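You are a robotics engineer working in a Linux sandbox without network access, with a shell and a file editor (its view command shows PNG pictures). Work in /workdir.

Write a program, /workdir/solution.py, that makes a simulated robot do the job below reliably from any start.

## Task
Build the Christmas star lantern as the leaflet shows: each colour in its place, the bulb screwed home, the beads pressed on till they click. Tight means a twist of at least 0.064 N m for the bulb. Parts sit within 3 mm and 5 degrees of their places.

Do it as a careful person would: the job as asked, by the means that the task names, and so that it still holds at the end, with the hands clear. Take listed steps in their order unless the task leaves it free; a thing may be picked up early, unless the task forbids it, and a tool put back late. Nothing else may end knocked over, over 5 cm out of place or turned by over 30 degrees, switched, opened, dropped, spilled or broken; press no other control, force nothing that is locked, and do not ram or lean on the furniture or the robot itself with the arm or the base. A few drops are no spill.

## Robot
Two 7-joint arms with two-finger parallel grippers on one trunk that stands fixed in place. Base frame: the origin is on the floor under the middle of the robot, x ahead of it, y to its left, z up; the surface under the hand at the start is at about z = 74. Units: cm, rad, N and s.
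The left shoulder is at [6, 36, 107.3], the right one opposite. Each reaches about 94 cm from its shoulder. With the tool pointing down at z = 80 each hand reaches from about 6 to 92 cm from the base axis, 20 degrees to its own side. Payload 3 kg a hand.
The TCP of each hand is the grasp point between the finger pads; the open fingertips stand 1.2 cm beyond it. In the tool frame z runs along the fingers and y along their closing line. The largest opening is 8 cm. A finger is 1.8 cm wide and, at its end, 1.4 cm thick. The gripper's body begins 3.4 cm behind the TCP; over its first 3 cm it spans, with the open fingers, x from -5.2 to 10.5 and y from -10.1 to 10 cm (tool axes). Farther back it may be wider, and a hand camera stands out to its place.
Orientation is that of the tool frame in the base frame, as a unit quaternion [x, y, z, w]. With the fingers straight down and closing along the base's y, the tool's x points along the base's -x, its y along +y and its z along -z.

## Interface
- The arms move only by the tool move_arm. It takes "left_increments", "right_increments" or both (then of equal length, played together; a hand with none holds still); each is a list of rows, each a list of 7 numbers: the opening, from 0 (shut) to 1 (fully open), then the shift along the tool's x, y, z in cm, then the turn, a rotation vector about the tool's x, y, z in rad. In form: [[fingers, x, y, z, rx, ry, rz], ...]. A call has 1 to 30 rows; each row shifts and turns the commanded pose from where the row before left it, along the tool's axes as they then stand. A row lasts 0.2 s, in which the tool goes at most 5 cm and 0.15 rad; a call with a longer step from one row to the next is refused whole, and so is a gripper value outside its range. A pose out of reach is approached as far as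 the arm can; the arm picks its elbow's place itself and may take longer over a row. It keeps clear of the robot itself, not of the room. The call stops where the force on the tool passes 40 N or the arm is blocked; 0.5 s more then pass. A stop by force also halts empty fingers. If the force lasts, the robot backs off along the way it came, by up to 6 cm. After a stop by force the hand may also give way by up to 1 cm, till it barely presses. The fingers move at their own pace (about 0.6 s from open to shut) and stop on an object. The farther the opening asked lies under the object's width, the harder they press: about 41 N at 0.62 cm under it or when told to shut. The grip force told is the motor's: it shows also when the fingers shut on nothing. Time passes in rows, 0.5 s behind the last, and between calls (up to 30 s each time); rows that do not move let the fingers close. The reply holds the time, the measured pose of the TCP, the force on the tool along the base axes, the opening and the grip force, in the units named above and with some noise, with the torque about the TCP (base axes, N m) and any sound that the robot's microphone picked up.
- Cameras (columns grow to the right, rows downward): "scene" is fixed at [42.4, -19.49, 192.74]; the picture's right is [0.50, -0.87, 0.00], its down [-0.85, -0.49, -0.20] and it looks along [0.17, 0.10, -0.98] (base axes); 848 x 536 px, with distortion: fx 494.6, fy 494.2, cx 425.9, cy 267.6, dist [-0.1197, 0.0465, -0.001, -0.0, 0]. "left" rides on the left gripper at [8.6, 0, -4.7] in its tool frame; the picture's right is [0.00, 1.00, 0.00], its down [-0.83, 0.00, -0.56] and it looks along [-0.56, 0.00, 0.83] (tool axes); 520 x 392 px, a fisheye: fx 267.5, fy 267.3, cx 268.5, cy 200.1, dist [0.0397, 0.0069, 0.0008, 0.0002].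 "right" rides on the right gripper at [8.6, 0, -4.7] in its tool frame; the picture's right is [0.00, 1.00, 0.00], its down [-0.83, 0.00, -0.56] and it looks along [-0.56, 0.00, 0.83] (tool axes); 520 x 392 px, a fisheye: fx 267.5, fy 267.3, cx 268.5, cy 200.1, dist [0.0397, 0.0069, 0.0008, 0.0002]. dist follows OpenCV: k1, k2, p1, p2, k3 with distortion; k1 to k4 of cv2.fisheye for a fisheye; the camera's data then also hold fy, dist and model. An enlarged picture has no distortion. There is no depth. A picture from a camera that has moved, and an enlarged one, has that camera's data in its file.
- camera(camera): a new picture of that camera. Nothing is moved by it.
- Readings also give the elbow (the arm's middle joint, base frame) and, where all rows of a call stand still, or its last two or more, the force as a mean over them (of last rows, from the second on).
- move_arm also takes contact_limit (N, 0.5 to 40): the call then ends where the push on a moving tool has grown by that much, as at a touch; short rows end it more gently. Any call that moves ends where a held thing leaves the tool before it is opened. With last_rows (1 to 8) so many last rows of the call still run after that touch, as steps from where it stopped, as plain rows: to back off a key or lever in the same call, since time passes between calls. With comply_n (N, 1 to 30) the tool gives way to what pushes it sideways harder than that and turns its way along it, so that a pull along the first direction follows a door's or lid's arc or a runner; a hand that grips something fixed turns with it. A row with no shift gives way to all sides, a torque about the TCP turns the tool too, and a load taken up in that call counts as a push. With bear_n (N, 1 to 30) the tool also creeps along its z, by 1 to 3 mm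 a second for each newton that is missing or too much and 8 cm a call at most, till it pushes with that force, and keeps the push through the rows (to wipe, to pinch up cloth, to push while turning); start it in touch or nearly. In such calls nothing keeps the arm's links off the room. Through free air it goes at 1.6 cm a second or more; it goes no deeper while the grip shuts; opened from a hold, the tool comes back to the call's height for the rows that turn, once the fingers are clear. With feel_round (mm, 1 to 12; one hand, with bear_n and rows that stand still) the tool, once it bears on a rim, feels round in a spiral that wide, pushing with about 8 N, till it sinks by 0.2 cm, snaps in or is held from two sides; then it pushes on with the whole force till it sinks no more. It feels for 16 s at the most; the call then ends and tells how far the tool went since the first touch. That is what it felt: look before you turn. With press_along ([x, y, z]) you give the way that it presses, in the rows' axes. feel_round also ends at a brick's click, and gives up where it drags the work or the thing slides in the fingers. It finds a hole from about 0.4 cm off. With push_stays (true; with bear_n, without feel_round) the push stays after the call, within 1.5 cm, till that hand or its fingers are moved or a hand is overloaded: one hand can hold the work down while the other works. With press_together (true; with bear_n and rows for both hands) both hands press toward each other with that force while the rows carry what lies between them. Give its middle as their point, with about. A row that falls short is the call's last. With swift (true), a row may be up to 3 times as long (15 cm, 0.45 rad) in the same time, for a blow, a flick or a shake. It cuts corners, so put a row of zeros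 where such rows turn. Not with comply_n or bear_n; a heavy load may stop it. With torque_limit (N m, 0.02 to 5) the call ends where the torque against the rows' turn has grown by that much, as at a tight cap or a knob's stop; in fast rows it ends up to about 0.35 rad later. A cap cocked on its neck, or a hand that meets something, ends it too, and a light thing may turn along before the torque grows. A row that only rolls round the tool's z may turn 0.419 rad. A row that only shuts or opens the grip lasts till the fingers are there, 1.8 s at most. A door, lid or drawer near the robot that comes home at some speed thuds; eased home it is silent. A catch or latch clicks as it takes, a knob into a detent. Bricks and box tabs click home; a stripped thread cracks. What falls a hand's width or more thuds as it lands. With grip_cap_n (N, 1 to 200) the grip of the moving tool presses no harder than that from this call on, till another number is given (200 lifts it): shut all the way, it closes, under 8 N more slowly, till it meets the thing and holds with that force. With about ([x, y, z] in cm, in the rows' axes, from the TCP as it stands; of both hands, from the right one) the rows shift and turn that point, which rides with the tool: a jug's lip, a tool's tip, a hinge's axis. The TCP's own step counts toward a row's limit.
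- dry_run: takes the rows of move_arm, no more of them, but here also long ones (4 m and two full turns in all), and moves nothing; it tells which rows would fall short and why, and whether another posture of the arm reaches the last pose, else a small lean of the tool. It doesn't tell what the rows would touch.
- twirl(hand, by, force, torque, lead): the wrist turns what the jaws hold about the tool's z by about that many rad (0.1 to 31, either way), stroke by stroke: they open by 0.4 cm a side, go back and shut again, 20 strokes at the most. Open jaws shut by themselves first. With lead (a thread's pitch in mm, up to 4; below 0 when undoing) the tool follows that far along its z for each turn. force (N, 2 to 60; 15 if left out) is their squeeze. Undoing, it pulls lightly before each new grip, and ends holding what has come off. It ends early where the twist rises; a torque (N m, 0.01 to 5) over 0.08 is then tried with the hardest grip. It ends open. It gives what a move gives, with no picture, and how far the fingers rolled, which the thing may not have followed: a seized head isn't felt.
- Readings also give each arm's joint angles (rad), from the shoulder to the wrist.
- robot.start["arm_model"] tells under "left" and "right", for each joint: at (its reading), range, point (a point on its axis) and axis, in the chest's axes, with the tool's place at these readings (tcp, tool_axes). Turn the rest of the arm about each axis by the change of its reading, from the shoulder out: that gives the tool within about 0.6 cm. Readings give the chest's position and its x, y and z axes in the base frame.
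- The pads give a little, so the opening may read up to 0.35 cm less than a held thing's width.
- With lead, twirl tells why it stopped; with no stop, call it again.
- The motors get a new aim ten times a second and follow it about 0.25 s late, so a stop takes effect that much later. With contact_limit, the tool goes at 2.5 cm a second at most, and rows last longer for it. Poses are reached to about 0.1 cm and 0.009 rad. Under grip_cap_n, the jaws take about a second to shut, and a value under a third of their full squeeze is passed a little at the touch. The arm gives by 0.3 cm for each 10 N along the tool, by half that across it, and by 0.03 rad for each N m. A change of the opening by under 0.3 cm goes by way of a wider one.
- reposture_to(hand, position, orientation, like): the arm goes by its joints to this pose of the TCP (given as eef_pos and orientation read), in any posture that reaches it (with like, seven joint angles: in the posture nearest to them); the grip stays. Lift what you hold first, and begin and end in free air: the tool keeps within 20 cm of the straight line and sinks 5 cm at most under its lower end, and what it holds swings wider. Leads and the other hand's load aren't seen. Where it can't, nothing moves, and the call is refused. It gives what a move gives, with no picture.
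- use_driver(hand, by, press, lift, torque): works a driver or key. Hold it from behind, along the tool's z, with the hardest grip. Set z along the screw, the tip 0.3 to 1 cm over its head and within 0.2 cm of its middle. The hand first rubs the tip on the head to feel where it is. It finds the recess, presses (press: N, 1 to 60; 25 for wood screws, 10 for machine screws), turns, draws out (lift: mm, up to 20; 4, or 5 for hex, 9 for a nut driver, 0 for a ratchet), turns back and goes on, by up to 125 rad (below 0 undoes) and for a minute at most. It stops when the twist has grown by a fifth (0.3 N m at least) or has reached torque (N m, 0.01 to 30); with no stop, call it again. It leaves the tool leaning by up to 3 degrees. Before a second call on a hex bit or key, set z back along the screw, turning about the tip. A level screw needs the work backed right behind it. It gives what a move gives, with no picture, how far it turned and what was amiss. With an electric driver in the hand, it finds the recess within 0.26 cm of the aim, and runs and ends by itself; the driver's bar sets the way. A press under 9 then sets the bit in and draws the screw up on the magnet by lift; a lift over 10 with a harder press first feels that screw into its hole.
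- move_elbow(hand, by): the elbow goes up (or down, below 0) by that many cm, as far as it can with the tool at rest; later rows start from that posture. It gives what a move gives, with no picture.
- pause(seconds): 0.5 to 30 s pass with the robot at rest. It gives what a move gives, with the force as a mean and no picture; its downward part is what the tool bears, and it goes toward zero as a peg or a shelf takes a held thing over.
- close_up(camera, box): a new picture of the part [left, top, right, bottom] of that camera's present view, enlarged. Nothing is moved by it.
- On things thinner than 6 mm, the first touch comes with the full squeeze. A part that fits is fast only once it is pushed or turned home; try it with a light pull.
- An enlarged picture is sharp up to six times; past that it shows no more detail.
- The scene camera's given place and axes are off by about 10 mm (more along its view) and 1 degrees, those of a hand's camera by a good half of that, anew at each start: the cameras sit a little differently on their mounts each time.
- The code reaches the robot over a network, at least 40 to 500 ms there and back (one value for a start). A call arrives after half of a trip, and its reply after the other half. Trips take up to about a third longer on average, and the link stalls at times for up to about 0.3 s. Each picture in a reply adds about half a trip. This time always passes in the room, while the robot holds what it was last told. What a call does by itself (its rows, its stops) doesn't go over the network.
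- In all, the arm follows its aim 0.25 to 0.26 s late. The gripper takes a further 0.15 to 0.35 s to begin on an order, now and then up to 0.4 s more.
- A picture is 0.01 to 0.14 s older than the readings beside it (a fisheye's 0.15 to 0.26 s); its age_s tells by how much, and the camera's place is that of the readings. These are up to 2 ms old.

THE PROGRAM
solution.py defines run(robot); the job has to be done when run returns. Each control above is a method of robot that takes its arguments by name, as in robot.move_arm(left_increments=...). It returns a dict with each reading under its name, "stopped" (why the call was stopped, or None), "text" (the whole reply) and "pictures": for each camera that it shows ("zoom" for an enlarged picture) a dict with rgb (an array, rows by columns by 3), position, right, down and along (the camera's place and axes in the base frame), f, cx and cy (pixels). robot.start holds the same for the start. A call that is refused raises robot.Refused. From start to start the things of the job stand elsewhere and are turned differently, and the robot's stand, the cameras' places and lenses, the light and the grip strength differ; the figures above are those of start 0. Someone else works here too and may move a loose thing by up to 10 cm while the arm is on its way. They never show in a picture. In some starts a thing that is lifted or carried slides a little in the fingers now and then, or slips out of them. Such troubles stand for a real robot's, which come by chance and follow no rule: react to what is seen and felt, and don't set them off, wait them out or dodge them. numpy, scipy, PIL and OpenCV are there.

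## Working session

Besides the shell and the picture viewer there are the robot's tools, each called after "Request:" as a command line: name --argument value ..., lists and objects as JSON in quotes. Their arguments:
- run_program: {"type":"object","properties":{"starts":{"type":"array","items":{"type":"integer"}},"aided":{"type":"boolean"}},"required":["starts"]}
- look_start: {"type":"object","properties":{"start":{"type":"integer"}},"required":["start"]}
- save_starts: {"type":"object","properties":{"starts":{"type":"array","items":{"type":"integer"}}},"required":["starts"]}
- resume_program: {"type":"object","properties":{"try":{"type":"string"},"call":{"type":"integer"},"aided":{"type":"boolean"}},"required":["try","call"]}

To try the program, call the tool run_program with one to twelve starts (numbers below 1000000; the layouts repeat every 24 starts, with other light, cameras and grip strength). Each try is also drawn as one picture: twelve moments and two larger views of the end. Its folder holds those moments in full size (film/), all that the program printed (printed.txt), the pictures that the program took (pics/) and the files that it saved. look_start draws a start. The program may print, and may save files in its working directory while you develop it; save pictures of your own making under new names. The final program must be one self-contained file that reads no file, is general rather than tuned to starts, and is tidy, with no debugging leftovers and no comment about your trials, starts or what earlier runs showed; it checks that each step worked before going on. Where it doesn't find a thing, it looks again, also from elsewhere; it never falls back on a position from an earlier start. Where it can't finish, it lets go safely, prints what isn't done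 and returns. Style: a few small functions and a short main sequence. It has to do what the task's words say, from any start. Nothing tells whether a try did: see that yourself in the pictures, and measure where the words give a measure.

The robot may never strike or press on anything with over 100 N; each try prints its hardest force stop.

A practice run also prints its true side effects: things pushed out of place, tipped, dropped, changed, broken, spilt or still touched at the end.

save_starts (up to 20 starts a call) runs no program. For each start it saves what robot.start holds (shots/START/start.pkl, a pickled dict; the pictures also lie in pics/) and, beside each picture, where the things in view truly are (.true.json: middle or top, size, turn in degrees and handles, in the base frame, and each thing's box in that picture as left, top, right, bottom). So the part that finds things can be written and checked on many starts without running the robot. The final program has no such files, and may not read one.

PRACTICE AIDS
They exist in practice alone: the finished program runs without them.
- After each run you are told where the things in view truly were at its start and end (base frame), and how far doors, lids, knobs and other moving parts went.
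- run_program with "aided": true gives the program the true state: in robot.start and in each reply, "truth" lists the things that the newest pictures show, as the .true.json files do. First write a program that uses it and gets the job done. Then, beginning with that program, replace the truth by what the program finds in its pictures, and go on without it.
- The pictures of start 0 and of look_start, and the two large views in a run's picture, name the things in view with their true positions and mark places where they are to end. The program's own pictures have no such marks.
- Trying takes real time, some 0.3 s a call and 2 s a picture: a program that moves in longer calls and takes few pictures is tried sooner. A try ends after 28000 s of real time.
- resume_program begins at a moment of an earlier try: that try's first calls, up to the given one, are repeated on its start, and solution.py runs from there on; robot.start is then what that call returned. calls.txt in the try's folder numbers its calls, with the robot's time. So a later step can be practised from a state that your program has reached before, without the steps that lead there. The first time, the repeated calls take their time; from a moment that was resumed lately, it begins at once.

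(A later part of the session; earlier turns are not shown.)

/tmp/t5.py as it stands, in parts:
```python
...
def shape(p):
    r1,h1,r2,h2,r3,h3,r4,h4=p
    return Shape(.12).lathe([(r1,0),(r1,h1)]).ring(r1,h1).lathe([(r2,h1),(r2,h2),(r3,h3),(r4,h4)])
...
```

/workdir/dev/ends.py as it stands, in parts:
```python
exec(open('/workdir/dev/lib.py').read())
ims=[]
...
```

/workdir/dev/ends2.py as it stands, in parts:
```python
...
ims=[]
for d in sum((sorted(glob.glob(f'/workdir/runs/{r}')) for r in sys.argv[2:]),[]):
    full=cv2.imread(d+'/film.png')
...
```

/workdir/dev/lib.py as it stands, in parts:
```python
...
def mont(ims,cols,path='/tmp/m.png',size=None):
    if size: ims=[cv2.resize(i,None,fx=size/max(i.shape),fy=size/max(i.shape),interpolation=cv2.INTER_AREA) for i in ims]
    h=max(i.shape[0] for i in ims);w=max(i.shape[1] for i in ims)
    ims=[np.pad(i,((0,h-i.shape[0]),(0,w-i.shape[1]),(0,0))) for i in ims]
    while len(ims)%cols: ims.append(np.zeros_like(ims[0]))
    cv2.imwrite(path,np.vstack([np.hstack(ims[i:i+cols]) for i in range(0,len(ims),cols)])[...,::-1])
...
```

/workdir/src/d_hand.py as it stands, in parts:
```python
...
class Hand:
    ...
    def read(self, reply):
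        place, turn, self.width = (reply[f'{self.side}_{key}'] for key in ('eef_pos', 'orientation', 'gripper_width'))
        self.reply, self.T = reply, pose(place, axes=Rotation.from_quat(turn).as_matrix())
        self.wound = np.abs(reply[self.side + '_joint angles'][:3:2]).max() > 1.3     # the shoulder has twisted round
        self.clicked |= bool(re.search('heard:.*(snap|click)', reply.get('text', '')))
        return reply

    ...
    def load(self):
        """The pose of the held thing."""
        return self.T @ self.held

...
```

View /tmp/large_a.png

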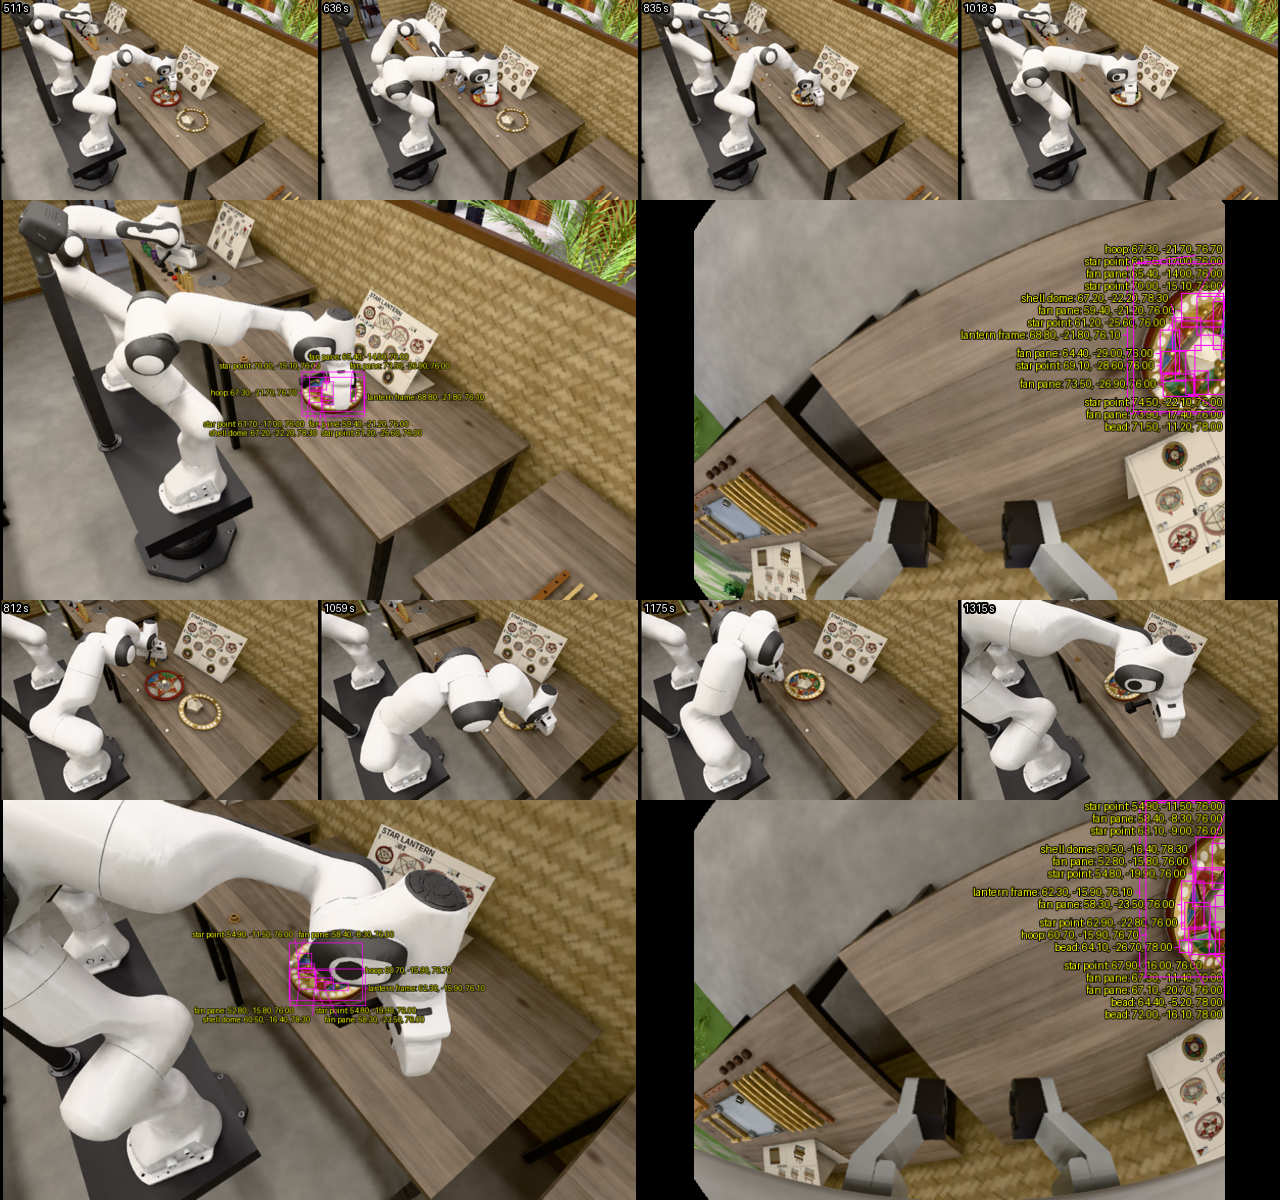

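View /tmp/large_b.png

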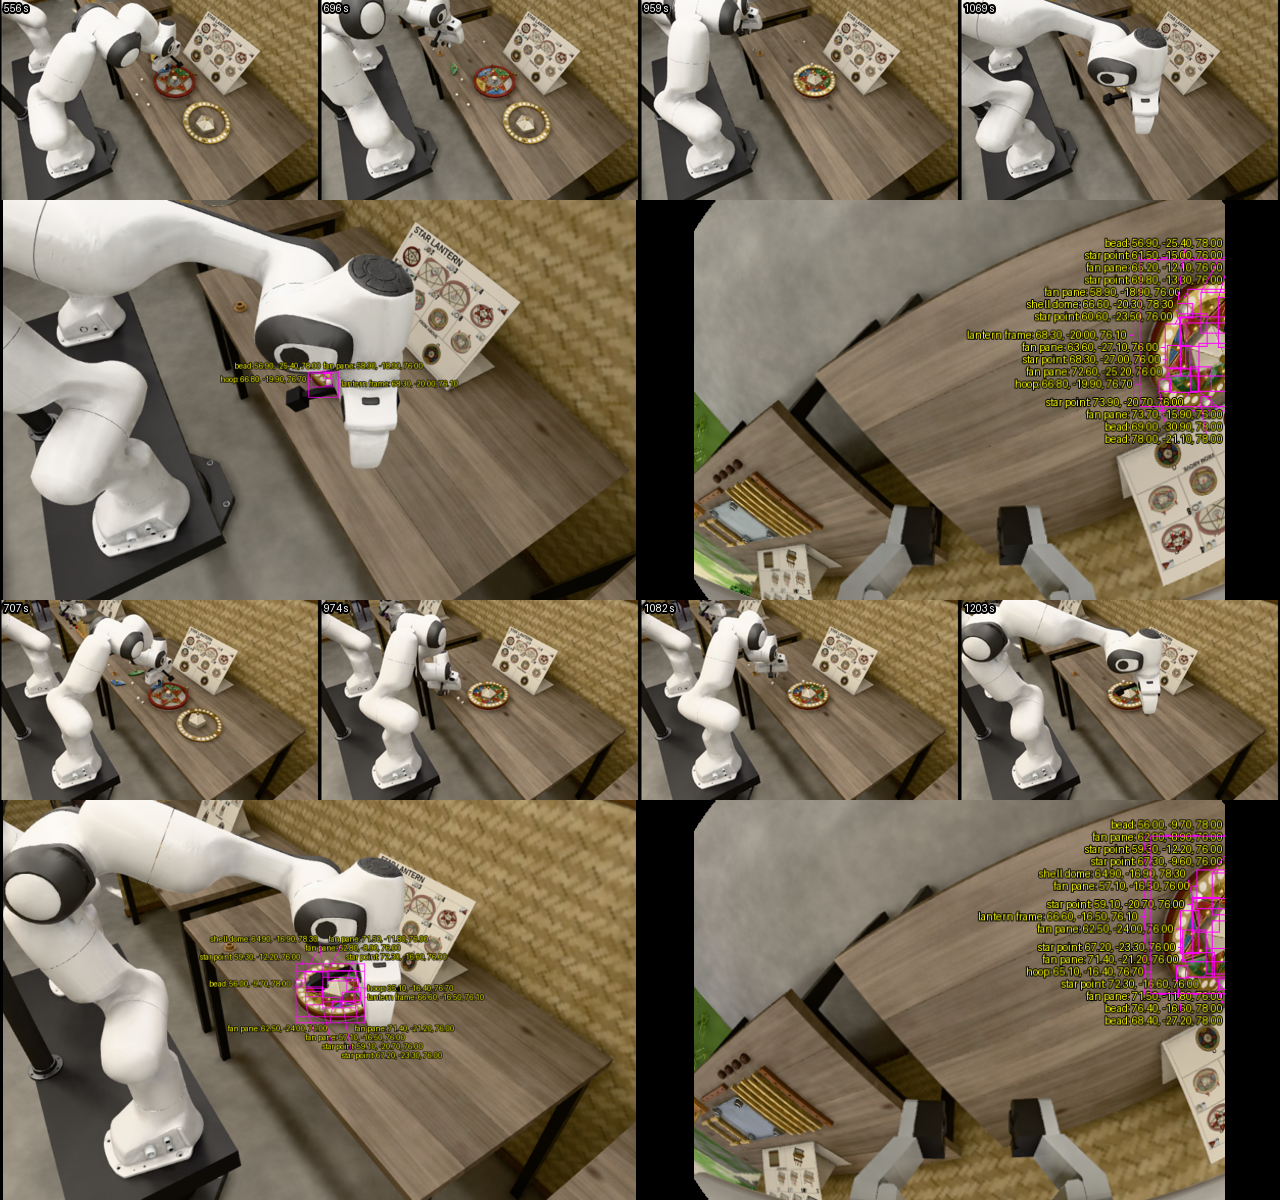

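View /tmp/large_c.png

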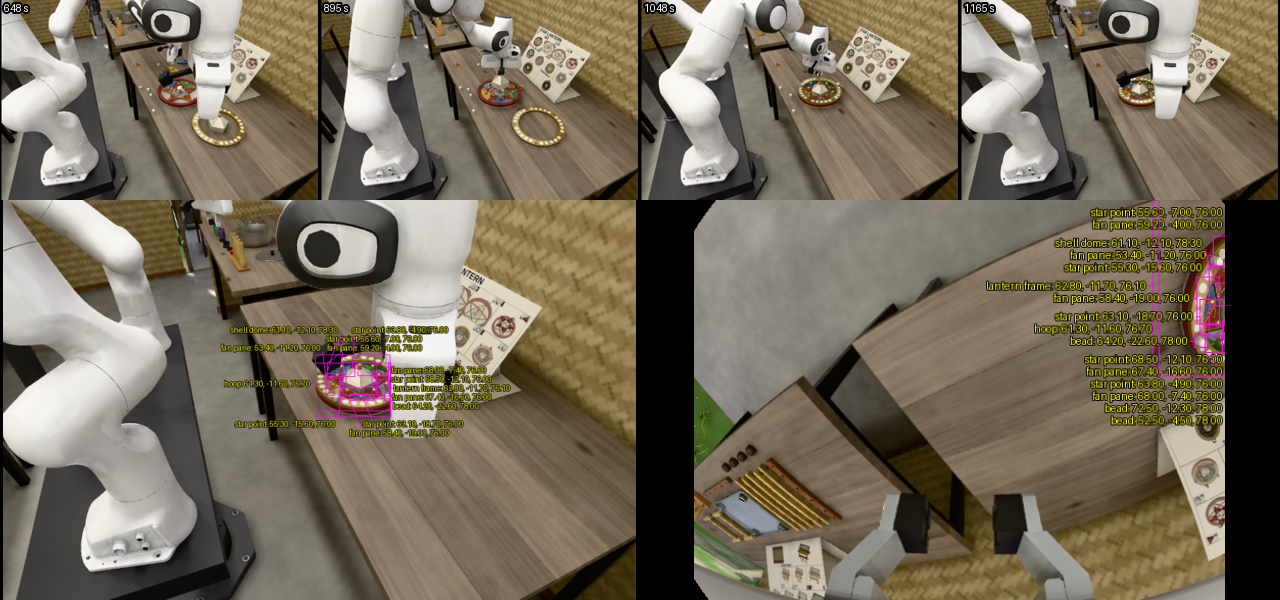

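```bash
cd /workdir && cp solution.py dev/final_027.py && sed -n '556,600p' runs/033_start177/calls.txt; cat dev/mk.sh dev/lg.sh dev/main_full.py dev/main_beads.py dev/main_fumble.py; cat src/z_dev.py
```

```text
556 1261.1 s move_arm
557 1261.3 s camera
558 1264.0 s move_arm
559 1264.2 s camera
560 1275.9 s move_arm
561 1279.5 s move_arm
562 1279.8 s camera
563 1282.4 s move_arm
564 1282.6 s camera
565 1286.5 s move_arm
566 1289.2 s reposture_to
567 1291.9 s move_arm
568 1292.1 s camera
569 1295.0 s move_arm
570 1295.2 s camera
571 1297.8 s move_arm
572 1302.0 s move_arm
573 1302.2 s camera
574 1305.5 s move_arm
575 1305.7 s camera
576 1308.7 s move_arm
577 1308.9 s camera
578 1321.7 s move_arm
579 1325.8 s move_arm
580 1326.0 s close_up
581 1329.6 s move_arm
582 1329.8 s close_up
583 1362.6 s move_arm
584 1362.8 s close_up
585 1366.5 s move_arm
586 1366.6 s close_up
587 1386.9 s move_arm
588 1387.1 s close_up
589 1390.8 s move_arm
590 1391.0 s close_up
591 1411.1 s move_arm
592 1411.3 s close_up
593 1414.9 s move_arm
594 1415.1 s close_up
595 1434.4 s move_arm
596 1434.6 s close_up
597 1438.2 s move_arm
598 1438.4 s close_up
599 1456.2 s move_arm
600 1456.4 s close_up
#!/bin/bash
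cd /workdir && cat src/[a-z]_*.py ${1:-/tmp/main.py} > solution.py && cd /tmp && python3 -c "exec(open('/workdir/solution.py').read())" && wc -l /workdir/solution.py
#!/bin/bash
# cleaned log
grep -v ' seen ' /workdir/runs/$1/log.txt | sed 's/stops so far: [0-9]*, the hardest at [0-9]* N//; s/  */ /g; s/stopped in row/row/; s/(right hand)//; s/; the commanded pose.*one//' | grep -v '! [a-z_]* *$' | cut -c1-${W:-160}


def run(robot):
    b = Builder(Spy(robot))
    try:
        if b.persist(b.calibrate):
            note('frame', untwist(b.frame), untwist(b.left.mount), untwist(b.right.mount))
            for kind, seat in STEPS:
                dump_state(b)
                note('=====', kind.name)
                if not b.persist(b.install, kind, seat):
                    break
        b.persist(b.withdraw)
        print('BUILT', len(b.built) - 1, 'of', len(STEPS), DEV['t'])
        if b.frame is not None:
            b.locate_frame()
    except Exception:
        note(traceback.format_exc())
        print(traceback.format_exc()[-300:])
    finish()


def run(robot):
    b = Builder(Spy(robot))
    rng = np.random.default_rng(int(100 * sum(robot.start['left_eef_pos'])) + 1)
    try:
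        if b.persist(b.calibrate):
            for kind, seat in STEPS[:1] + STEPS[12:]:
                dump_state(b)
                note('=====', kind.name)
                share, radius, angle, part, lean = rng.random(5)
                if kind is BEAD:
                    def where(start):
                        if share < .35:
                            return apply(b.frame, polar(13.2 + radius, angle * 2 * PI))
                        return start + (b.frame[:3, 3] - start) * .3 * part
                    fumble(b, kind, seat, where, z=5.3 if share < .35 else 3., lean=-.7 * (share >= .35))
                elif not b.persist(b.install, kind, seat):
                    break
        b.persist(b.withdraw)
        print('BUILT', len(b.built) - 1, 'of 8', DEV['t'])
        b.locate_frame()
    except Exception:
        note(traceback.format_exc())
        print(traceback.format_exc()[-300:])
    finish()


def run(robot):
    b = Builder(Spy(robot))
    rng = np.random.default_rng(int(100 * sum(robot.start['left_eef_pos'])) + SEED)
    try:
        if b.persist(b.calibrate):
            for kind, seat in STEPS:
                dump_state(b)
                note('=====', kind.name)
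                chance, share, radius, angle, part, lean = rng.random(6)
                if chance < CHANCE.get(kind.name, .2):
                    def where(start):
                        if share < .65 and kind is not BULB:
                            return apply(b.frame, polar(15 * radius ** .6, angle * 2 * PI))
                        return start + (b.frame[:3, 3] - start) * (.1 + .5 * part)
                    fumble(b, kind, seat, where, lean=-.7 * (kind.waist > 0 and (lean < .5 or share >= .65 or kind is BULB)))
                    if len(b.built) < 2 or b.built[-1][1] is not seat:
                        break
                elif not b.persist(b.install, kind, seat):
                    break
        b.persist(b.withdraw)
        print('BUILT', len(b.built) - 1, 'of', len(STEPS), DEV['t'])
        b.locate_frame()
    except Exception:
        note(traceback.format_exc())
        print(traceback.format_exc()[-300:])
    finish()


SEED, CHANCE = 2, dict(bulb=0., reflector=0., dome=.7, hoop=.7, bead=.5)


# ================================================================ DEV ONLY
import pickle, time, traceback, sys, os
np.set_printoptions(precision=3, suppress=True, linewidth=200)
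DEV = dict(n=0, calls=0, t=0., robot=None, log=open('log.txt', 'w'), fits=[], depth=0, b=None)


def note(*a):
    print(f"[{DEV['calls']} {DEV['t']:.0f}s]", *a, file=DEV['log'], flush=True)


class Spy:
    def __init__(self, robot):
        self._r, self.start, self.Refused = robot, robot.start, robot.Refused

    def __getattr__(self, name):
        f = getattr(self._r, name)

        def call(**k):
            r = f(**k)
            DEV['calls'] += 1
            DEV['t'] = r.get('t', DEV['t'])
            DEV['truth'] = r.get('truth')
            DEV['seen'] = r.get('truth') or DEV.get('seen')
            extra = [l for l in r['text'].split('\n') if not l.startswith(('left_', 'right_', 't:', 'chest', 'left joints', 'right joints', 'stops so far'))]
            extra = ' '.join(extra).replace('the force on the tool changed by as much as was asked', 'TOUCH').replace("; the commanded pose now lies on the row's line, as far along as the tool got", '')
            big = max(norm(r.get(s + '_force', 0)) for s in ('left', 'right'))
            if big > 12:
                note('  FORCE %.0f' % big, name, sys._getframe(2).f_code.co_name, sys._getframe(3).f_code.co_name)
            for l in r['text'].split('\n'):
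                if 'stops so far' in l and DEV.get('stops') != l:
                    DEV['stops'] = l
                    note('  STOPS', l.replace('stops so far', 'stops'), name, sys._getframe(2).f_code.co_name, sys._getframe(3).f_code.co_name)
            if extra and name not in ('camera', 'close_up'):
                note('  !', name, extra[:300], [x for x in r if x not in self.start] if name == 'twirl' else '')
            return r
        return call


_fit, _any, _way = fit, fit_any_turn, fit_any_way


def _record(what, shape, guess, view, T, score, others, spread=None, pivot=None):
    name = next((k.name for k in KINDS if k.shape is shape), '?')
    DEV['n'] += 1
    fr = sys._getframe(2)
    while fr.f_code.co_name in ('<genexpr>', 'fit_near_or_far'):
        fr = fr.f_back
    who = fr.f_code.co_name
    note(f"  {what}#{DEV['n']} {who} {name} {score:.2f} at", T[:3, 3].round(2), 'moved', untwist(inv(guess) @ T))
    im = view.rgb.copy()
    for u in view.project(outline(shape, T, view, others)[:, :3]):
        cv2.circle(im, (int(round(u[0] * 8)), int(round(u[1] * 8))), 6, (0, 255, 0), -1, cv2.LINE_AA, 3)
    cv2.putText(im, f"{DEV['n']} {who} {name} {score:.2f}", (4, 16), 0, .55, (255, 255, 0), 1, cv2.LINE_AA)
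    cv2.imwrite(f"fit{DEV['n']:03d}.jpg", im[..., ::-1], [1, 85])
    pic = {k: v for k, v in view.picture.items() if k != 'rgb'}
    sh = {id(k.shape): k.name for k in KINDS}
    DEV['fits'].append(dict(n=DEV['n'], call=view.call, who=who, name=name, guess=guess, T=T, score=score, pic=pic, mount=inv(view.stated) @ view.T, spread=spread, pivot=pivot,
                            tool=view.tool, width=view.width, others=[(sh.get(id(s)), X) for s, X in others]))


def fit(shape, guess, view, spread, others=(), pivot=None, rounds=3):
    T, score = _fit(shape, guess, view, spread, others, pivot, rounds)
    if not DEV['depth']:
        _record('fit', shape, guess, view[0], T, score, others, spread, pivot)
    return T, score


def fit_any_turn(kind, place, view):
    DEV['depth'] += 1
    T, score = _any(kind, place, view)
    DEV['depth'] -= 1
    _record('any', kind.shape, pose(place), view, T, score, ())
    return T, score


def fit_any_way(kind, places, views, others):
    DEV['depth'] += 1
    t0 = time.process_time()
    T, score = _way(kind, places, views, others)
    DEV['depth'] -= 1
    for view in views:
        _record('way', kind.shape, pose(places.mean(0)), view, T, score, others, places)
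    note('  tilt %.2f, %d places, %.0f s' % (tilt(T), len(places), time.process_time() - t0), truth_of(kind))
    return T, score


_view, _move, _feel, _grip, _note = Hand.view, Hand.move, Hand.feel, Hand.grip, Table.note


def view_(self, picture):
    v = _view(self, picture)
    v.call, v.tool, v.width = DEV['calls'], self.T, self.width
    if picture.get('model') == 'fisheye':
        DEV['fits'].append(dict(who='wide', call=v.call, pic={k: x for k, x in picture.items() if k != 'rgb'}, mount=self.mount, tool=self.T, width=self.width))
    return v


def move_(self, *t, **k):
    try:
        _move(self, *t, **k)
    finally:
        note('  move', self.side[0], self.stance(t[-1]).round(2), 'err', untwist(inv(t[-1]) @ self.T), 'w', self.width, 'J', self.reply[self.side + '_joint angles'][:3])


def feel_(self, *t, **k):
    r = _feel(self, *t, **k)
    note('  feel', self.side[0], k, r, 'err', untwist(inv(t[-1]) @ self.T), 'F', self.reply[self.side + '_force'], 'w', self.width)
    return r


def grip_(self, *a, **k):
    _grip(self, *a, **k)
    note('  grip', self.side[0], a, 'w', self.width, self.reply[self.side + '_gripper_force'], 'F', self.reply[self.side + '_force'])


def note_(self, views):
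    _note(self, views)
    note('  seen', ' '.join(f"{k.name[:3]}:" + ','.join(f'({p[0]:.0f} {p[1]:.0f} {s:.1f})' for p, s in v) for k, v in self.sightings.items() if v))
    if len(views) > 1:
        im = np.zeros((*GRID.shape[:2], 3), np.uint8)
        best = np.full(GRID.shape[:2], 9.)
        for v in views:
            tv = TopView(v, self.level, self.top)
            r = cv2.remap(v.rgb, v.project(np.dstack([GRID, np.full(GRID.shape[:2], 75.2)])).astype(np.float32), None, 1)
            m = tv.seen & (tv.slant < best)
            im[m], best[m] = r[m], tv.slant[m]
        for m, c in ((self.top, (255, 255, 255)), (self.leaflet, (255, 0, 255))):
            cv2.drawContours(im, cv2.findContours(m.astype(np.uint8), cv2.RETR_LIST, cv2.CHAIN_APPROX_NONE)[0], -1, c, 1)
        for k, l in self.sightings.items():
            for p, sc in l:
                cv2.putText(im, f'{k.name[:3]}{sc:.1f}', tuple(int(c) for c in cell(p)[::-1]), 0, .4, (0, 255, 255))
        cv2.imwrite(f"survey{DEV['calls']:03d}.jpg", im[..., ::-1])


Hand.view, Hand.move, Hand.feel, Hand.grip, Table.note = view_, move_, feel_, grip_, note_


def dump_state(b):
    st = dict(table=(b.table.level, np.packbits([b.table.wood, b.table.paper, b.table.leaflet, b.table.clutter, b.table.top])),
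              frame=b.frame, mounts=(b.left.mount, b.right.mount), built=[(k.name, s) for k, s in b.built],
              sightings={k.name: list(v) for k, v in b.table.sightings.items()})
    DEV.setdefault('states', {})[DEV['calls']] = st


def finish():
    pickle.dump(dict(fits=DEV['fits'], states=DEV.get('states')), open('fits.pkl', 'wb'))


def truth_of(kind):
    return [(t['centre'], t['tilt']) for t in DEV.get('seen') or () if kind.name.endswith(t['name']) or t['name'].endswith(kind.name)]


def fumble(b, kind, seat, where, z=5.3, lean=0.):
    """Takes a part, lets it fall at where() and then installs it with the recovery."""
    note('===== fumble', kind.name)

    def take():
        b.empty_hands()
        T = b.fetch(kind, seat)
        hand, place = b.right, where(T[:3, 3])
        held, goal = b.plan(hand, kind, T, grasps(hand, kind, T), [pose(place, heading(T) + t) for t in TURNS[::3]])
        b.refuge = T
        b.pick(hand, kind, T, held)
        b.travel(hand, raised(goal, 9.3 if tally(DOME, b.built) and norm(place - b.frame[:3, 3]) < 8 + kind.radius else z) @ inv(hand.held))
        if lean:
            yaw = heading(hand.aim @ DOWN)
            hand.move(tool_pose(hand.aim[:3, 3], yaw, lean, yaw))
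        hand.grip(hand.width + 2.5)
        note('DROPPED', kind.name, place.round(1))
    b.persist(take)
    b.shaken = True
    note('RESULT', kind.name, b.persist(b.install, kind, seat))
```

```bash
cd /workdir && python3 - <<'E'
L=[l.split() for l in open('runs/033_start177/calls.txt')]
code={'move_arm':'m','camera':'C','close_up':'z','pause':'p','twirl':'T','reposture_to':'R'}
line='';start=None
for n,t,_,c in L[:580]:
    if c=='camera' and len(line)>6:
        print(start,line); line=''; start=None
    if start is None: start=(n,t)
    line+=code.get(c,'?')
print(start,line)
E
python3 - <<'E'
import cv2, numpy as np
f=cv2.imread('/workdir/runs/033_start177/film.png')
ims=[cv2.resize(f[r*200+70:r*200+190,c*320+50:c*320+260],None,fx=3.2,fy=3.2,interpolation=cv2.INTER_CUBIC) for r,c in ((0,0),(0,3),(1,0),(1,1),(1,2),(1,3))]
cv2.imwrite('/tmp/f177.png',np.vstack([np.hstack(ims[i:i+2]) for i in (0,2,4)]))
E
```

```text
('1', '2.9') mmCmCmCmm
('10', '18.5') CmCmCmzmmzmzmzmm
('26', '73.4') Czmzmmmmzmmmmm
('40', '106.2') Czmzmmmmzmmmmmmmzmm
('59', '141.9') Czmzmmmmzmmmmpmm
('75', '179.9') CzmpmzmmmmzmmmpmmTTmmmmmmmmmmmzm
('107', '315.1') Czmzmzmmmmzmmmmmzm
('125', '350.9') Czmzmmmmzmmmmmmzm
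('142', '383.8') Czmzmmmmzmmmmmmzm
('159', '418.6') Czmzmmmmzmmmmmmmzm
('177', '457.3') Czmzmmmmzmmmmmzmm
('194', '494.4') Czmpmzmmmmzmmmmm
('210', '531.4') Czmzmmmmzmmmmmmzm
('227', '568.7') Czmzmmmmzmmmmmmmzmm
('246', '610.9') Czmzmmmmzmmmmmpm
('262', '648.0') Czmzmmmmzmmmmmmmzmm
('281', '692.4') Czmzmmmmmmmpmm
('295', '728.3') CmCmpmCm
('303', '740.9') CmmCmCm
('310', '754.6') CmCzmzmmmmzmmmmmpm
('328', '804.6') Czmzmpmzmmmmzmmmmmmmzmm
('351', '851.4') CzmzmpmmmmzmmmmRmpm
('370', '897.7') Czmpmzmmmmzmmmmmmmzmpm
('392', '938.5') Czmzmmmmzmmmmpmmmmmzm
('413', '975.9') Czmzmmmmzmmmmmmzmm
('431', '1016.2') Czmzmmmmzmmmmm
('445', '1049.9') Czmzmzmmmmzmmmmmmmmzm
('466', '1089.0') Czmzmmmmzmmmmmmmzmm
('485', '1128.2') Czmzmmmmzmmmmpmmpm
('503', '1165.9') CzmCzmzmmmmzmmmmmmmmzm
('525', '1207.5') Czmzmmmmzmmmmmmmmzm
('544', '1240.4') CmCmCmmpm
('553', '1255.6') CmpmCmCmm
('562', '1279.8') CmCmRmCm
('570', '1295.2') CmmCmCm
('577', '1308.9') Cmmz
```

View /tmp/f177.png

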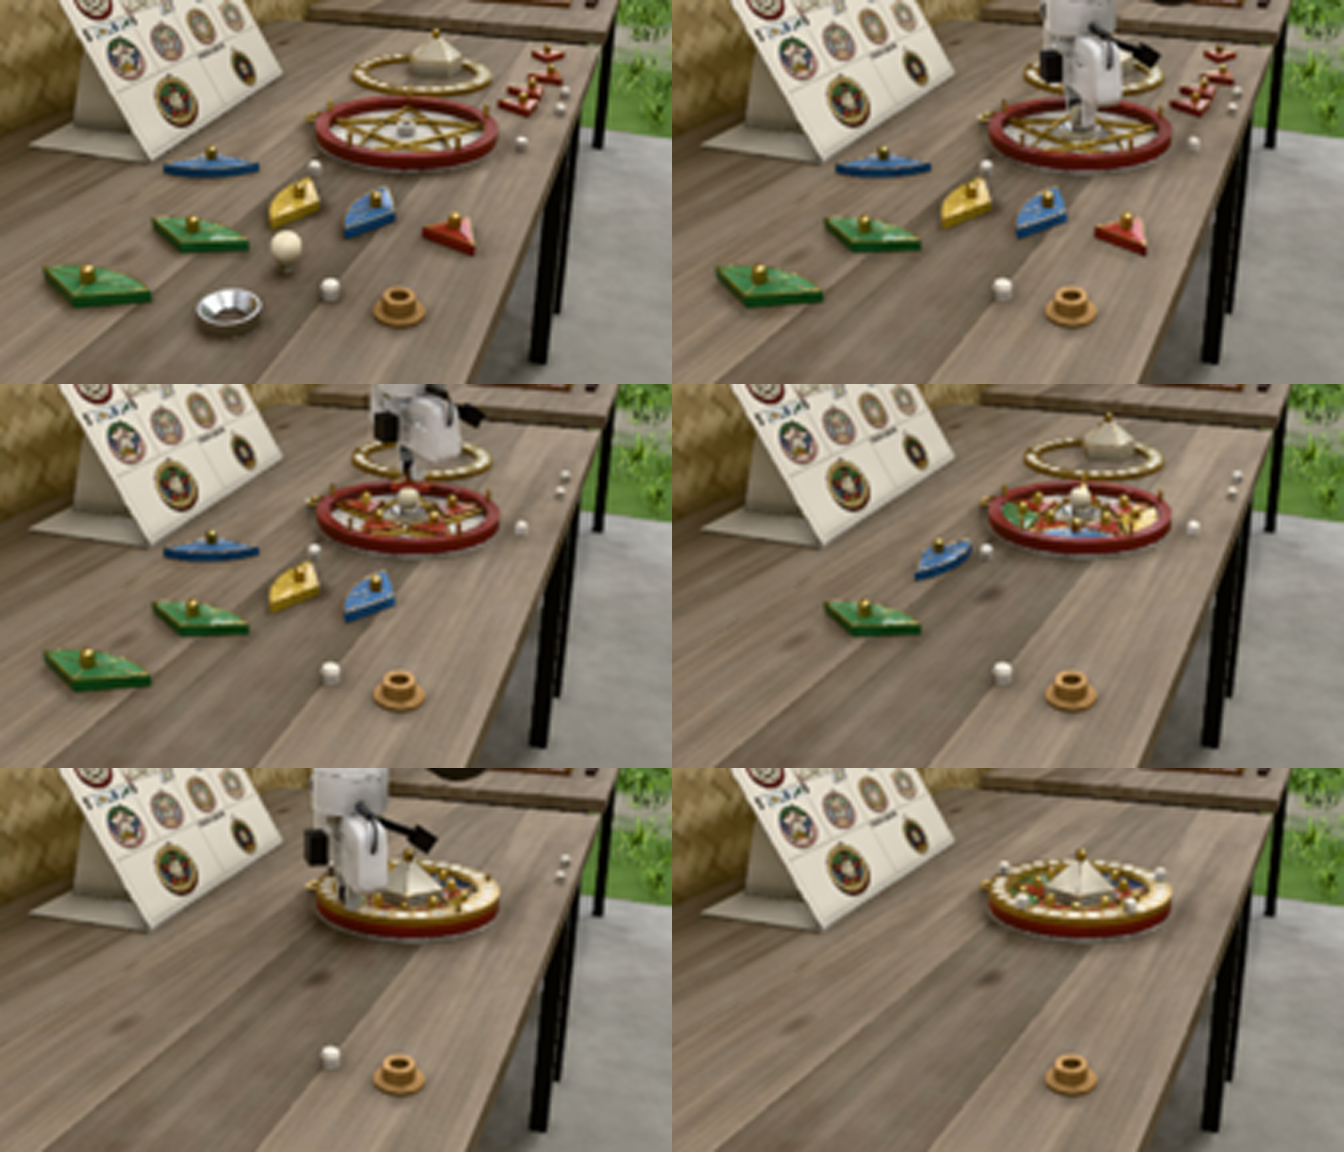

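```bash
cd /workdir && cat > solution.py <<'E'
def run(robot):
    s = robot.start
    print(s['text'])
    for cam in ('scene', 'left'):
        r = robot.camera(camera=cam)
        print(cam, [(t['name'], t.get('centre'), t.get('tilt')) for t in r.get('truth') or () if 'bead' in t['name']])
E
```

```text
(no output)
```

Request:
resume_program --try "033_start177" --call 494 --aided true

```text
start 177: the program ran to its end; ended at 1132 s after 2 calls; force stops 1, the hardest at 40 N; side effects: parol bead1 is still touched; picture: runs/034_start177/film.png
truly, at the start (base frame, cm): lantern frame middle [67.6, -11.0, 76.1], turned -92.0 degrees; star point middle [54.6, -28.6, 75.4], turned -96.0 degrees; fan pane middle [76.3, 24.8, 75.4], turned 178.0 degrees; star point middle [54.6, -36.5, 75.4], turned -90.0 degrees; fan pane middle [61.8, 12.9, 75.4], turned -92.0 degrees; star point middle [53.0, -45.9, 75.4], turned -75.0 degrees; fan pane middle [70.3, 13.7, 75.4], turned -86.0 degrees; star point middle [53.8, -61.5, 75.4], turned 129.0 degrees; fan pane middle [84.6, 8.2, 75.4], turned 26.0 degrees; star point middle [51.8, 15.3, 75.4], turned 45.0 degrees; fan pane middle [79.5, 36.6, 75.4], turned -176.0 degrees; shell dome middle [71.5, -45.3, 77.7], turned -65.0 degrees; reflector middle [66.2, 35.2, 74.7], turned -98.0 degrees; hoop middle [73.2, -41.1, 74.4], turned -79.0 degrees; bulb middle [65.3, 26.4, 76.0], turned 34.0 degrees; bead middle [72.4, 4.8, 74.8], turned 87.0 degrees
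truly, at the end (base frame, cm): lantern frame middle [67.7, -10.5, 76.1], turned -92.0 degrees; star point middle [73.3, -10.6, 76.0], turned -92.0 degrees; fan pane middle [76.3, 24.8, 75.4], turned 178.0 degrees; star point middle [54.6, -36.5, 75.4], turned -90.0 degrees; fan pane middle [71.6, -15.9, 77.6], turned -39.0 degrees; star point middle [60.9, -5.4, 76.7], turned 52.0 degrees; fan pane middle [56.0, 10.1, 75.4], turned -86.0 degrees; star point middle [53.8, -61.5, 75.4], turned 129.0 degrees; fan pane middle [81.2, 16.6, 75.4], turned 98.0 degrees; star point middle [52.0, 15.3, 75.4], turned 46.0 degrees; fan pane middle [52.7, 4.0, 75.4], turned 146.0 degrees; shell dome middle [71.3, -45.1, 77.7], turned -65.0 degrees; reflector middle [66.2, -10.4, 75.2], turned -147.0 degrees; hoop middle [73.2, -41.1, 74.4], turned -79.0 degrees; bulb middle [66.2, -10.4, 77.0], turned -7.0 degrees; bead middle [50.5, 0.2, 74.8], turned 146.0 degrees
t: 1130.8
left_eef_pos: [45.68, -3.64, 76.51]
left_orientation: [0.499, 0.866, -0.01, 0.011]
left_force: [0.2, 0.2, 1.6]
left_wrist_torque: [-0.02, -0.03, -0.01]
left_gripper_width: 1.27
left_gripper_force: 32.2
left_joint angles: [0.408, 0.621, 0.332, 2.143, -0.445, 0.415, 0.042]
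left_elbow: [27.94, 23.55, 128.21]
right_eef_pos: [43.05, -55.68, 111.17]
right_orientation: [0.249, 0.969, 0.001, 0.0]
right_force: [0.3, -0.1, -0.1]
right_wrist_torque: [0.01, 0.02, -0.02]
right_gripper_width: 2.48
right_gripper_force: 0.1
right_joint angles: [-0.757, -0.435, 0.241, 2.396, 0.11, 1.169, -0.079]
right_elbow: [3.12, -30.34, 139.31]
left joints allow a turn about the tool's z of: [4.014, -2.967]
chest position: [-0.0, -0.01, 107.3]
chest axes: [[1.0, 0.0, 0.0], [0.0, 1.0, 0.0], [0.0, 0.0, 1.0]]
stops so far: 1, the hardest at 40 N
stopped in row 24 (left hand): the force on the tool changed by as much as was asked; the commanded pose now lies on the row's line, as far along as the tool got
scene [('bead', [50.5, 0.2, 74.8], 0)]
left [('bead', [50.5, 0.2, 74.8], 0)]
```

```bash
cd /workdir && cp solution.py dev/probe.py && cp dev/final_027.py solution.py && ls -R runs/034* | head -40
```

```text
runs/034_start177:
calls.txt
film
film.png
pics
printed.txt
solution.py

runs/034_start177/film:
00_0s.png
01_45s.png
02_74s.png
03_114s.png
04_166s.png
05_306s.png
06_379s.png
07_525s.png
08_723s.png
09_942s.png
10_1048s.png
11_1132s.png

runs/034_start177/pics:
548_scene.json
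548_scene.png
549_left.json
549_left.png
```

View /workdir/runs/034_start177/pics/549_left.png

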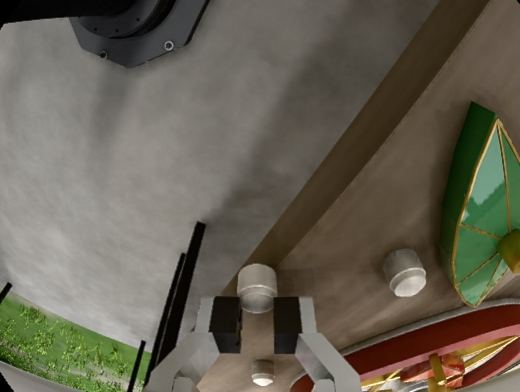

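View /workdir/runs/034_start177/film/11_1132s.png

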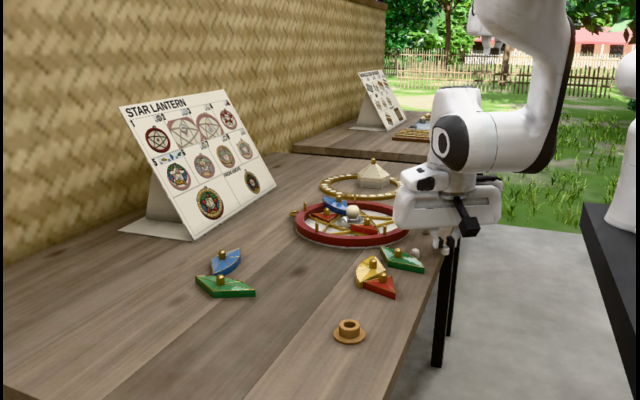

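View /workdir/runs/034_start177/pics/548_scene.png

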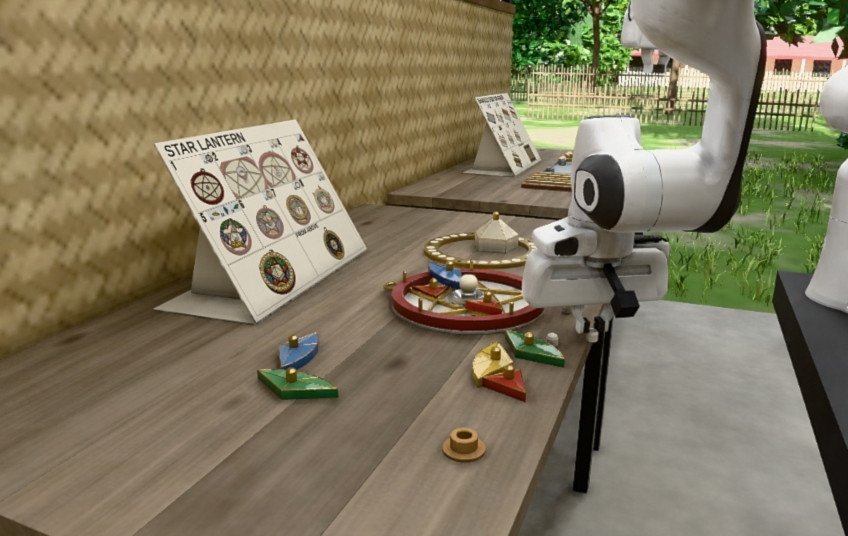

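```bash
cd /workdir && ls shots; ls -R shots/9; ls runs | head -70 | tr '\n' ' '; echo; for d in runs/*; do n=$(ls $d/pics 2>/dev/null | wc -l); s=$(ls $d/survey*.jpg 2>/dev/null | wc -l); f=$(ls $d/fits.pkl 2>/dev/null | wc -l); l=$(ls $d/log.txt 2>/dev/null | wc -l); [ $((n+s+f+l)) -gt 0 ] && echo $d pics=$n surveys=$s fits=$f log=$l; done; cat dev/top.sh; sed -n 40,80p dev/lib.py; nproc
```

```text
0
1
10
11
12
13
14
15
16
17
18
19
2
20
21
22
23
3
4
5
6
7
8
9
shots/9:
pics
start.pkl

shots/9/pics:
000_left.json
000_left.png
000_left.true.json
000_right.json
000_right.png
000_right.true.json
000_scene.json
000_scene.png
000_scene.true.json
003_start6 004_start6 005_start6 006_start0 006_start1 006_start12 006_start15 006_start17 006_start22 007_start21 007_start6 008_start21 009_start21 010_start21 011_start0 011_start1 011_start10 011_start12 011_start2 011_start22 011_start23 011_start4 012_start100 012_start101 012_start102 012_start103 012_start104 012_start105 013_start100 013_start101 013_start102 013_start103 013_start104 013_start105 014_start100 014_start101 015_start100 015_start101 016_start106 016_start107 017_start108 017_start109 018_start109 019_start110 019_start111 019_start112 019_start113 020_start111 020_start114 020_start115 020_start116 021_start111 021_start117 022_start118 022_start119 022_start120 022_start121 022_start122 022_start123 023_start124 023_start125 023_start126 023_start127 023_start128 023_start142 024_start129 024_start130 024_start131 024_start132 025_start133 
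runs/003_start6 pics=2 surveys=0 fits=0 log=0
runs/007_start21 pics=0 surveys=0 fits=1 log=1
runs/007_start6 pics=0 surveys=0 fits=1 log=1
runs/008_start21 pics=0 surveys=1 fits=1 log=1
runs/009_start21 pics=0 surveys=0 fits=0 log=1
runs/010_start21 pics=0 surveys=0 fits=0 log=1
runs/011_start0 pics=0 surveys=1 fits=1 log=1
runs/011_start1 pics=0 surveys=1 fits=1 log=1
runs/011_start10 pics=0 surveys=1 fits=1 log=1
runs/011_start12 pics=0 surveys=1 fits=1 log=1
runs/011_start2 pics=0 surveys=1 fits=1 log=1
runs/011_start22 pics=0 surveys=1 fits=1 log=1
runs/011_start23 pics=0 surveys=1 fits=1 log=1
runs/011_start4 pics=0 surveys=1 fits=1 log=1
runs/012_start100 pics=0 surveys=1 fits=1 log=1
runs/012_start101 pics=0 surveys=2 fits=1 log=1
runs/012_start102 pics=0 surveys=14 fits=1 log=1
runs/012_start103 pics=0 surveys=1 fits=1 log=1
runs/012_start104 pics=0 surveys=1 fits=1 log=1
runs/012_start105 pics=0 surveys=2 fits=1 log=1
runs/013_start100 pics=0 surveys=1 fits=1 log=1
runs/013_start101 pics=0 surveys=1 fits=1 log=1
runs/013_start102 pics=0 surveys=1 fits=1 log=1
runs/013_start103 pics=0 surveys=1 fits=1 log=1
runs/013_start104 pics=0 surveys=1 fits=1 log=1
runs/013_start105 pics=0 surveys=1 fits=1 log=1
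runs/014_start100 pics=0 surveys=1 fits=1 log=1
runs/014_start101 pics=0 surveys=1 fits=1 log=1
runs/015_start100 pics=0 surveys=1 fits=1 log=1
runs/015_start101 pics=0 surveys=1 fits=1 log=1
runs/016_start106 pics=0 surveys=3 fits=1 log=1
runs/016_start107 pics=0 surveys=4 fits=1 log=1
runs/017_start108 pics=0 surveys=2 fits=1 log=1
runs/017_start109 pics=0 surveys=3 fits=1 log=1
runs/019_start110 pics=0 surveys=1 fits=1 log=1
runs/019_start111 pics=0 surveys=5 fits=1 log=1
runs/019_start112 pics=0 surveys=2 fits=1 log=1
runs/019_start113 pics=0 surveys=1 fits=1 log=1
runs/020_start111 pics=0 surveys=7 fits=1 log=1
runs/020_start114 pics=0 surveys=18 fits=1 log=1
runs/020_start115 pics=0 surveys=11 fits=1 log=1
runs/020_start116 pics=0 surveys=10 fits=1 log=1
runs/021_start111 pics=0 surveys=35 fits=1 log=1
runs/021_start117 pics=0 surveys=9 fits=1 log=1
runs/024_start129 pics=0 surveys=5 fits=1 log=1
runs/024_start130 pics=0 surveys=3 fits=1 log=1
runs/024_start131 pics=0 surveys=6 fits=1 log=1
runs/024_start132 pics=0 surveys=5 fits=1 log=1
runs/025_start133 pics=0 surveys=5 fits=1 log=1
runs/025_start134 pics=0 surveys=5 fits=1 log=1
runs/025_start135 pics=0 surveys=5 fits=1 log=1
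runs/025_start136 pics=0 surveys=5 fits=1 log=1
runs/030_start180 pics=0 surveys=1 fits=1 log=1
runs/034_start177 pics=4 surveys=0 fits=0 log=0
for s in "$@"; do echo "#### $s"; W=150 /workdir/dev/lg.sh $s | awk '/ move r /{m=$0} /feel r .*step.: 0.3/{split(m,a,"[][]"); split(a[4],b," "); if (b[4]^2+b[5]^2>.2) print a[2],"| STAND",a[4],"|",substr($0,index($0,"}")+1,45)} /DROPPED|RESULT|TROUBLE|thud/{print substr($0,1,130)} / way#/{w=$5" "$6" "$8" "$9" "$10} / tilt /{print $1,$2,$3,$4,w}' ; done 2>&1 | cut -c1-150
    def rgb(s,call): return cv2.imread(s.files[call])[...,::-1].copy()
    def fit(s,n): return next(f for f in s.fits if f.get('n')==n)
    def jpg(s,n): return cv2.imread(f'{s.d}/fit{n:03d}.jpg')[...,::-1].copy()
    def view(s,f):
        h=Hand.__new__(Hand); h.width=f['width']; h.mount=f['mount']; pic=dict(f['pic'],rgb=s.rgb(f['call'])); h.camera=inv(f['tool'])@stated_pose(pic)
        return h.view(pic)
    def others(s,f): return [(KN[n].shape,T) for n,T in f['others']]
2
```

```bash
cd /workdir && cat > dev/tops.py <<'E'
exec(open('/workdir/dev/lib.py').read())
ims=[]
for d in sum((sorted(glob.glob(f'/workdir/runs/{r}')) for r in sys.argv[1:]),[]):
    st=pickle.load(open(d+'/fits.pkl','rb'))['states']
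    if not st: continue
    im=cv2.imread(sorted(glob.glob(d+'/survey*.jpg'))[0])[...,::-1].copy()
    last=st[max(st)]
    n=5*im.shape[0]*im.shape[1]
    wood,paper,leaf,clutter,top=np.unpackbits(last['table'][1])[:n].reshape(5,*im.shape[:2])
    cv2.drawContours(im,cv2.findContours(top,cv2.RETR_LIST,cv2.CHAIN_APPROX_NONE)[0],-1,(255,0,0),2)
    cv2.putText(im,d[-12:]+f' {len(st)}',(4,430),0,.7,(255,255,0),2); ims.append(im)
mont(ims,4,size=400)
E
python3 dev/tops.py '011_*' '012_*' '030_*' '025_start133'
```

```text
(no output)
```

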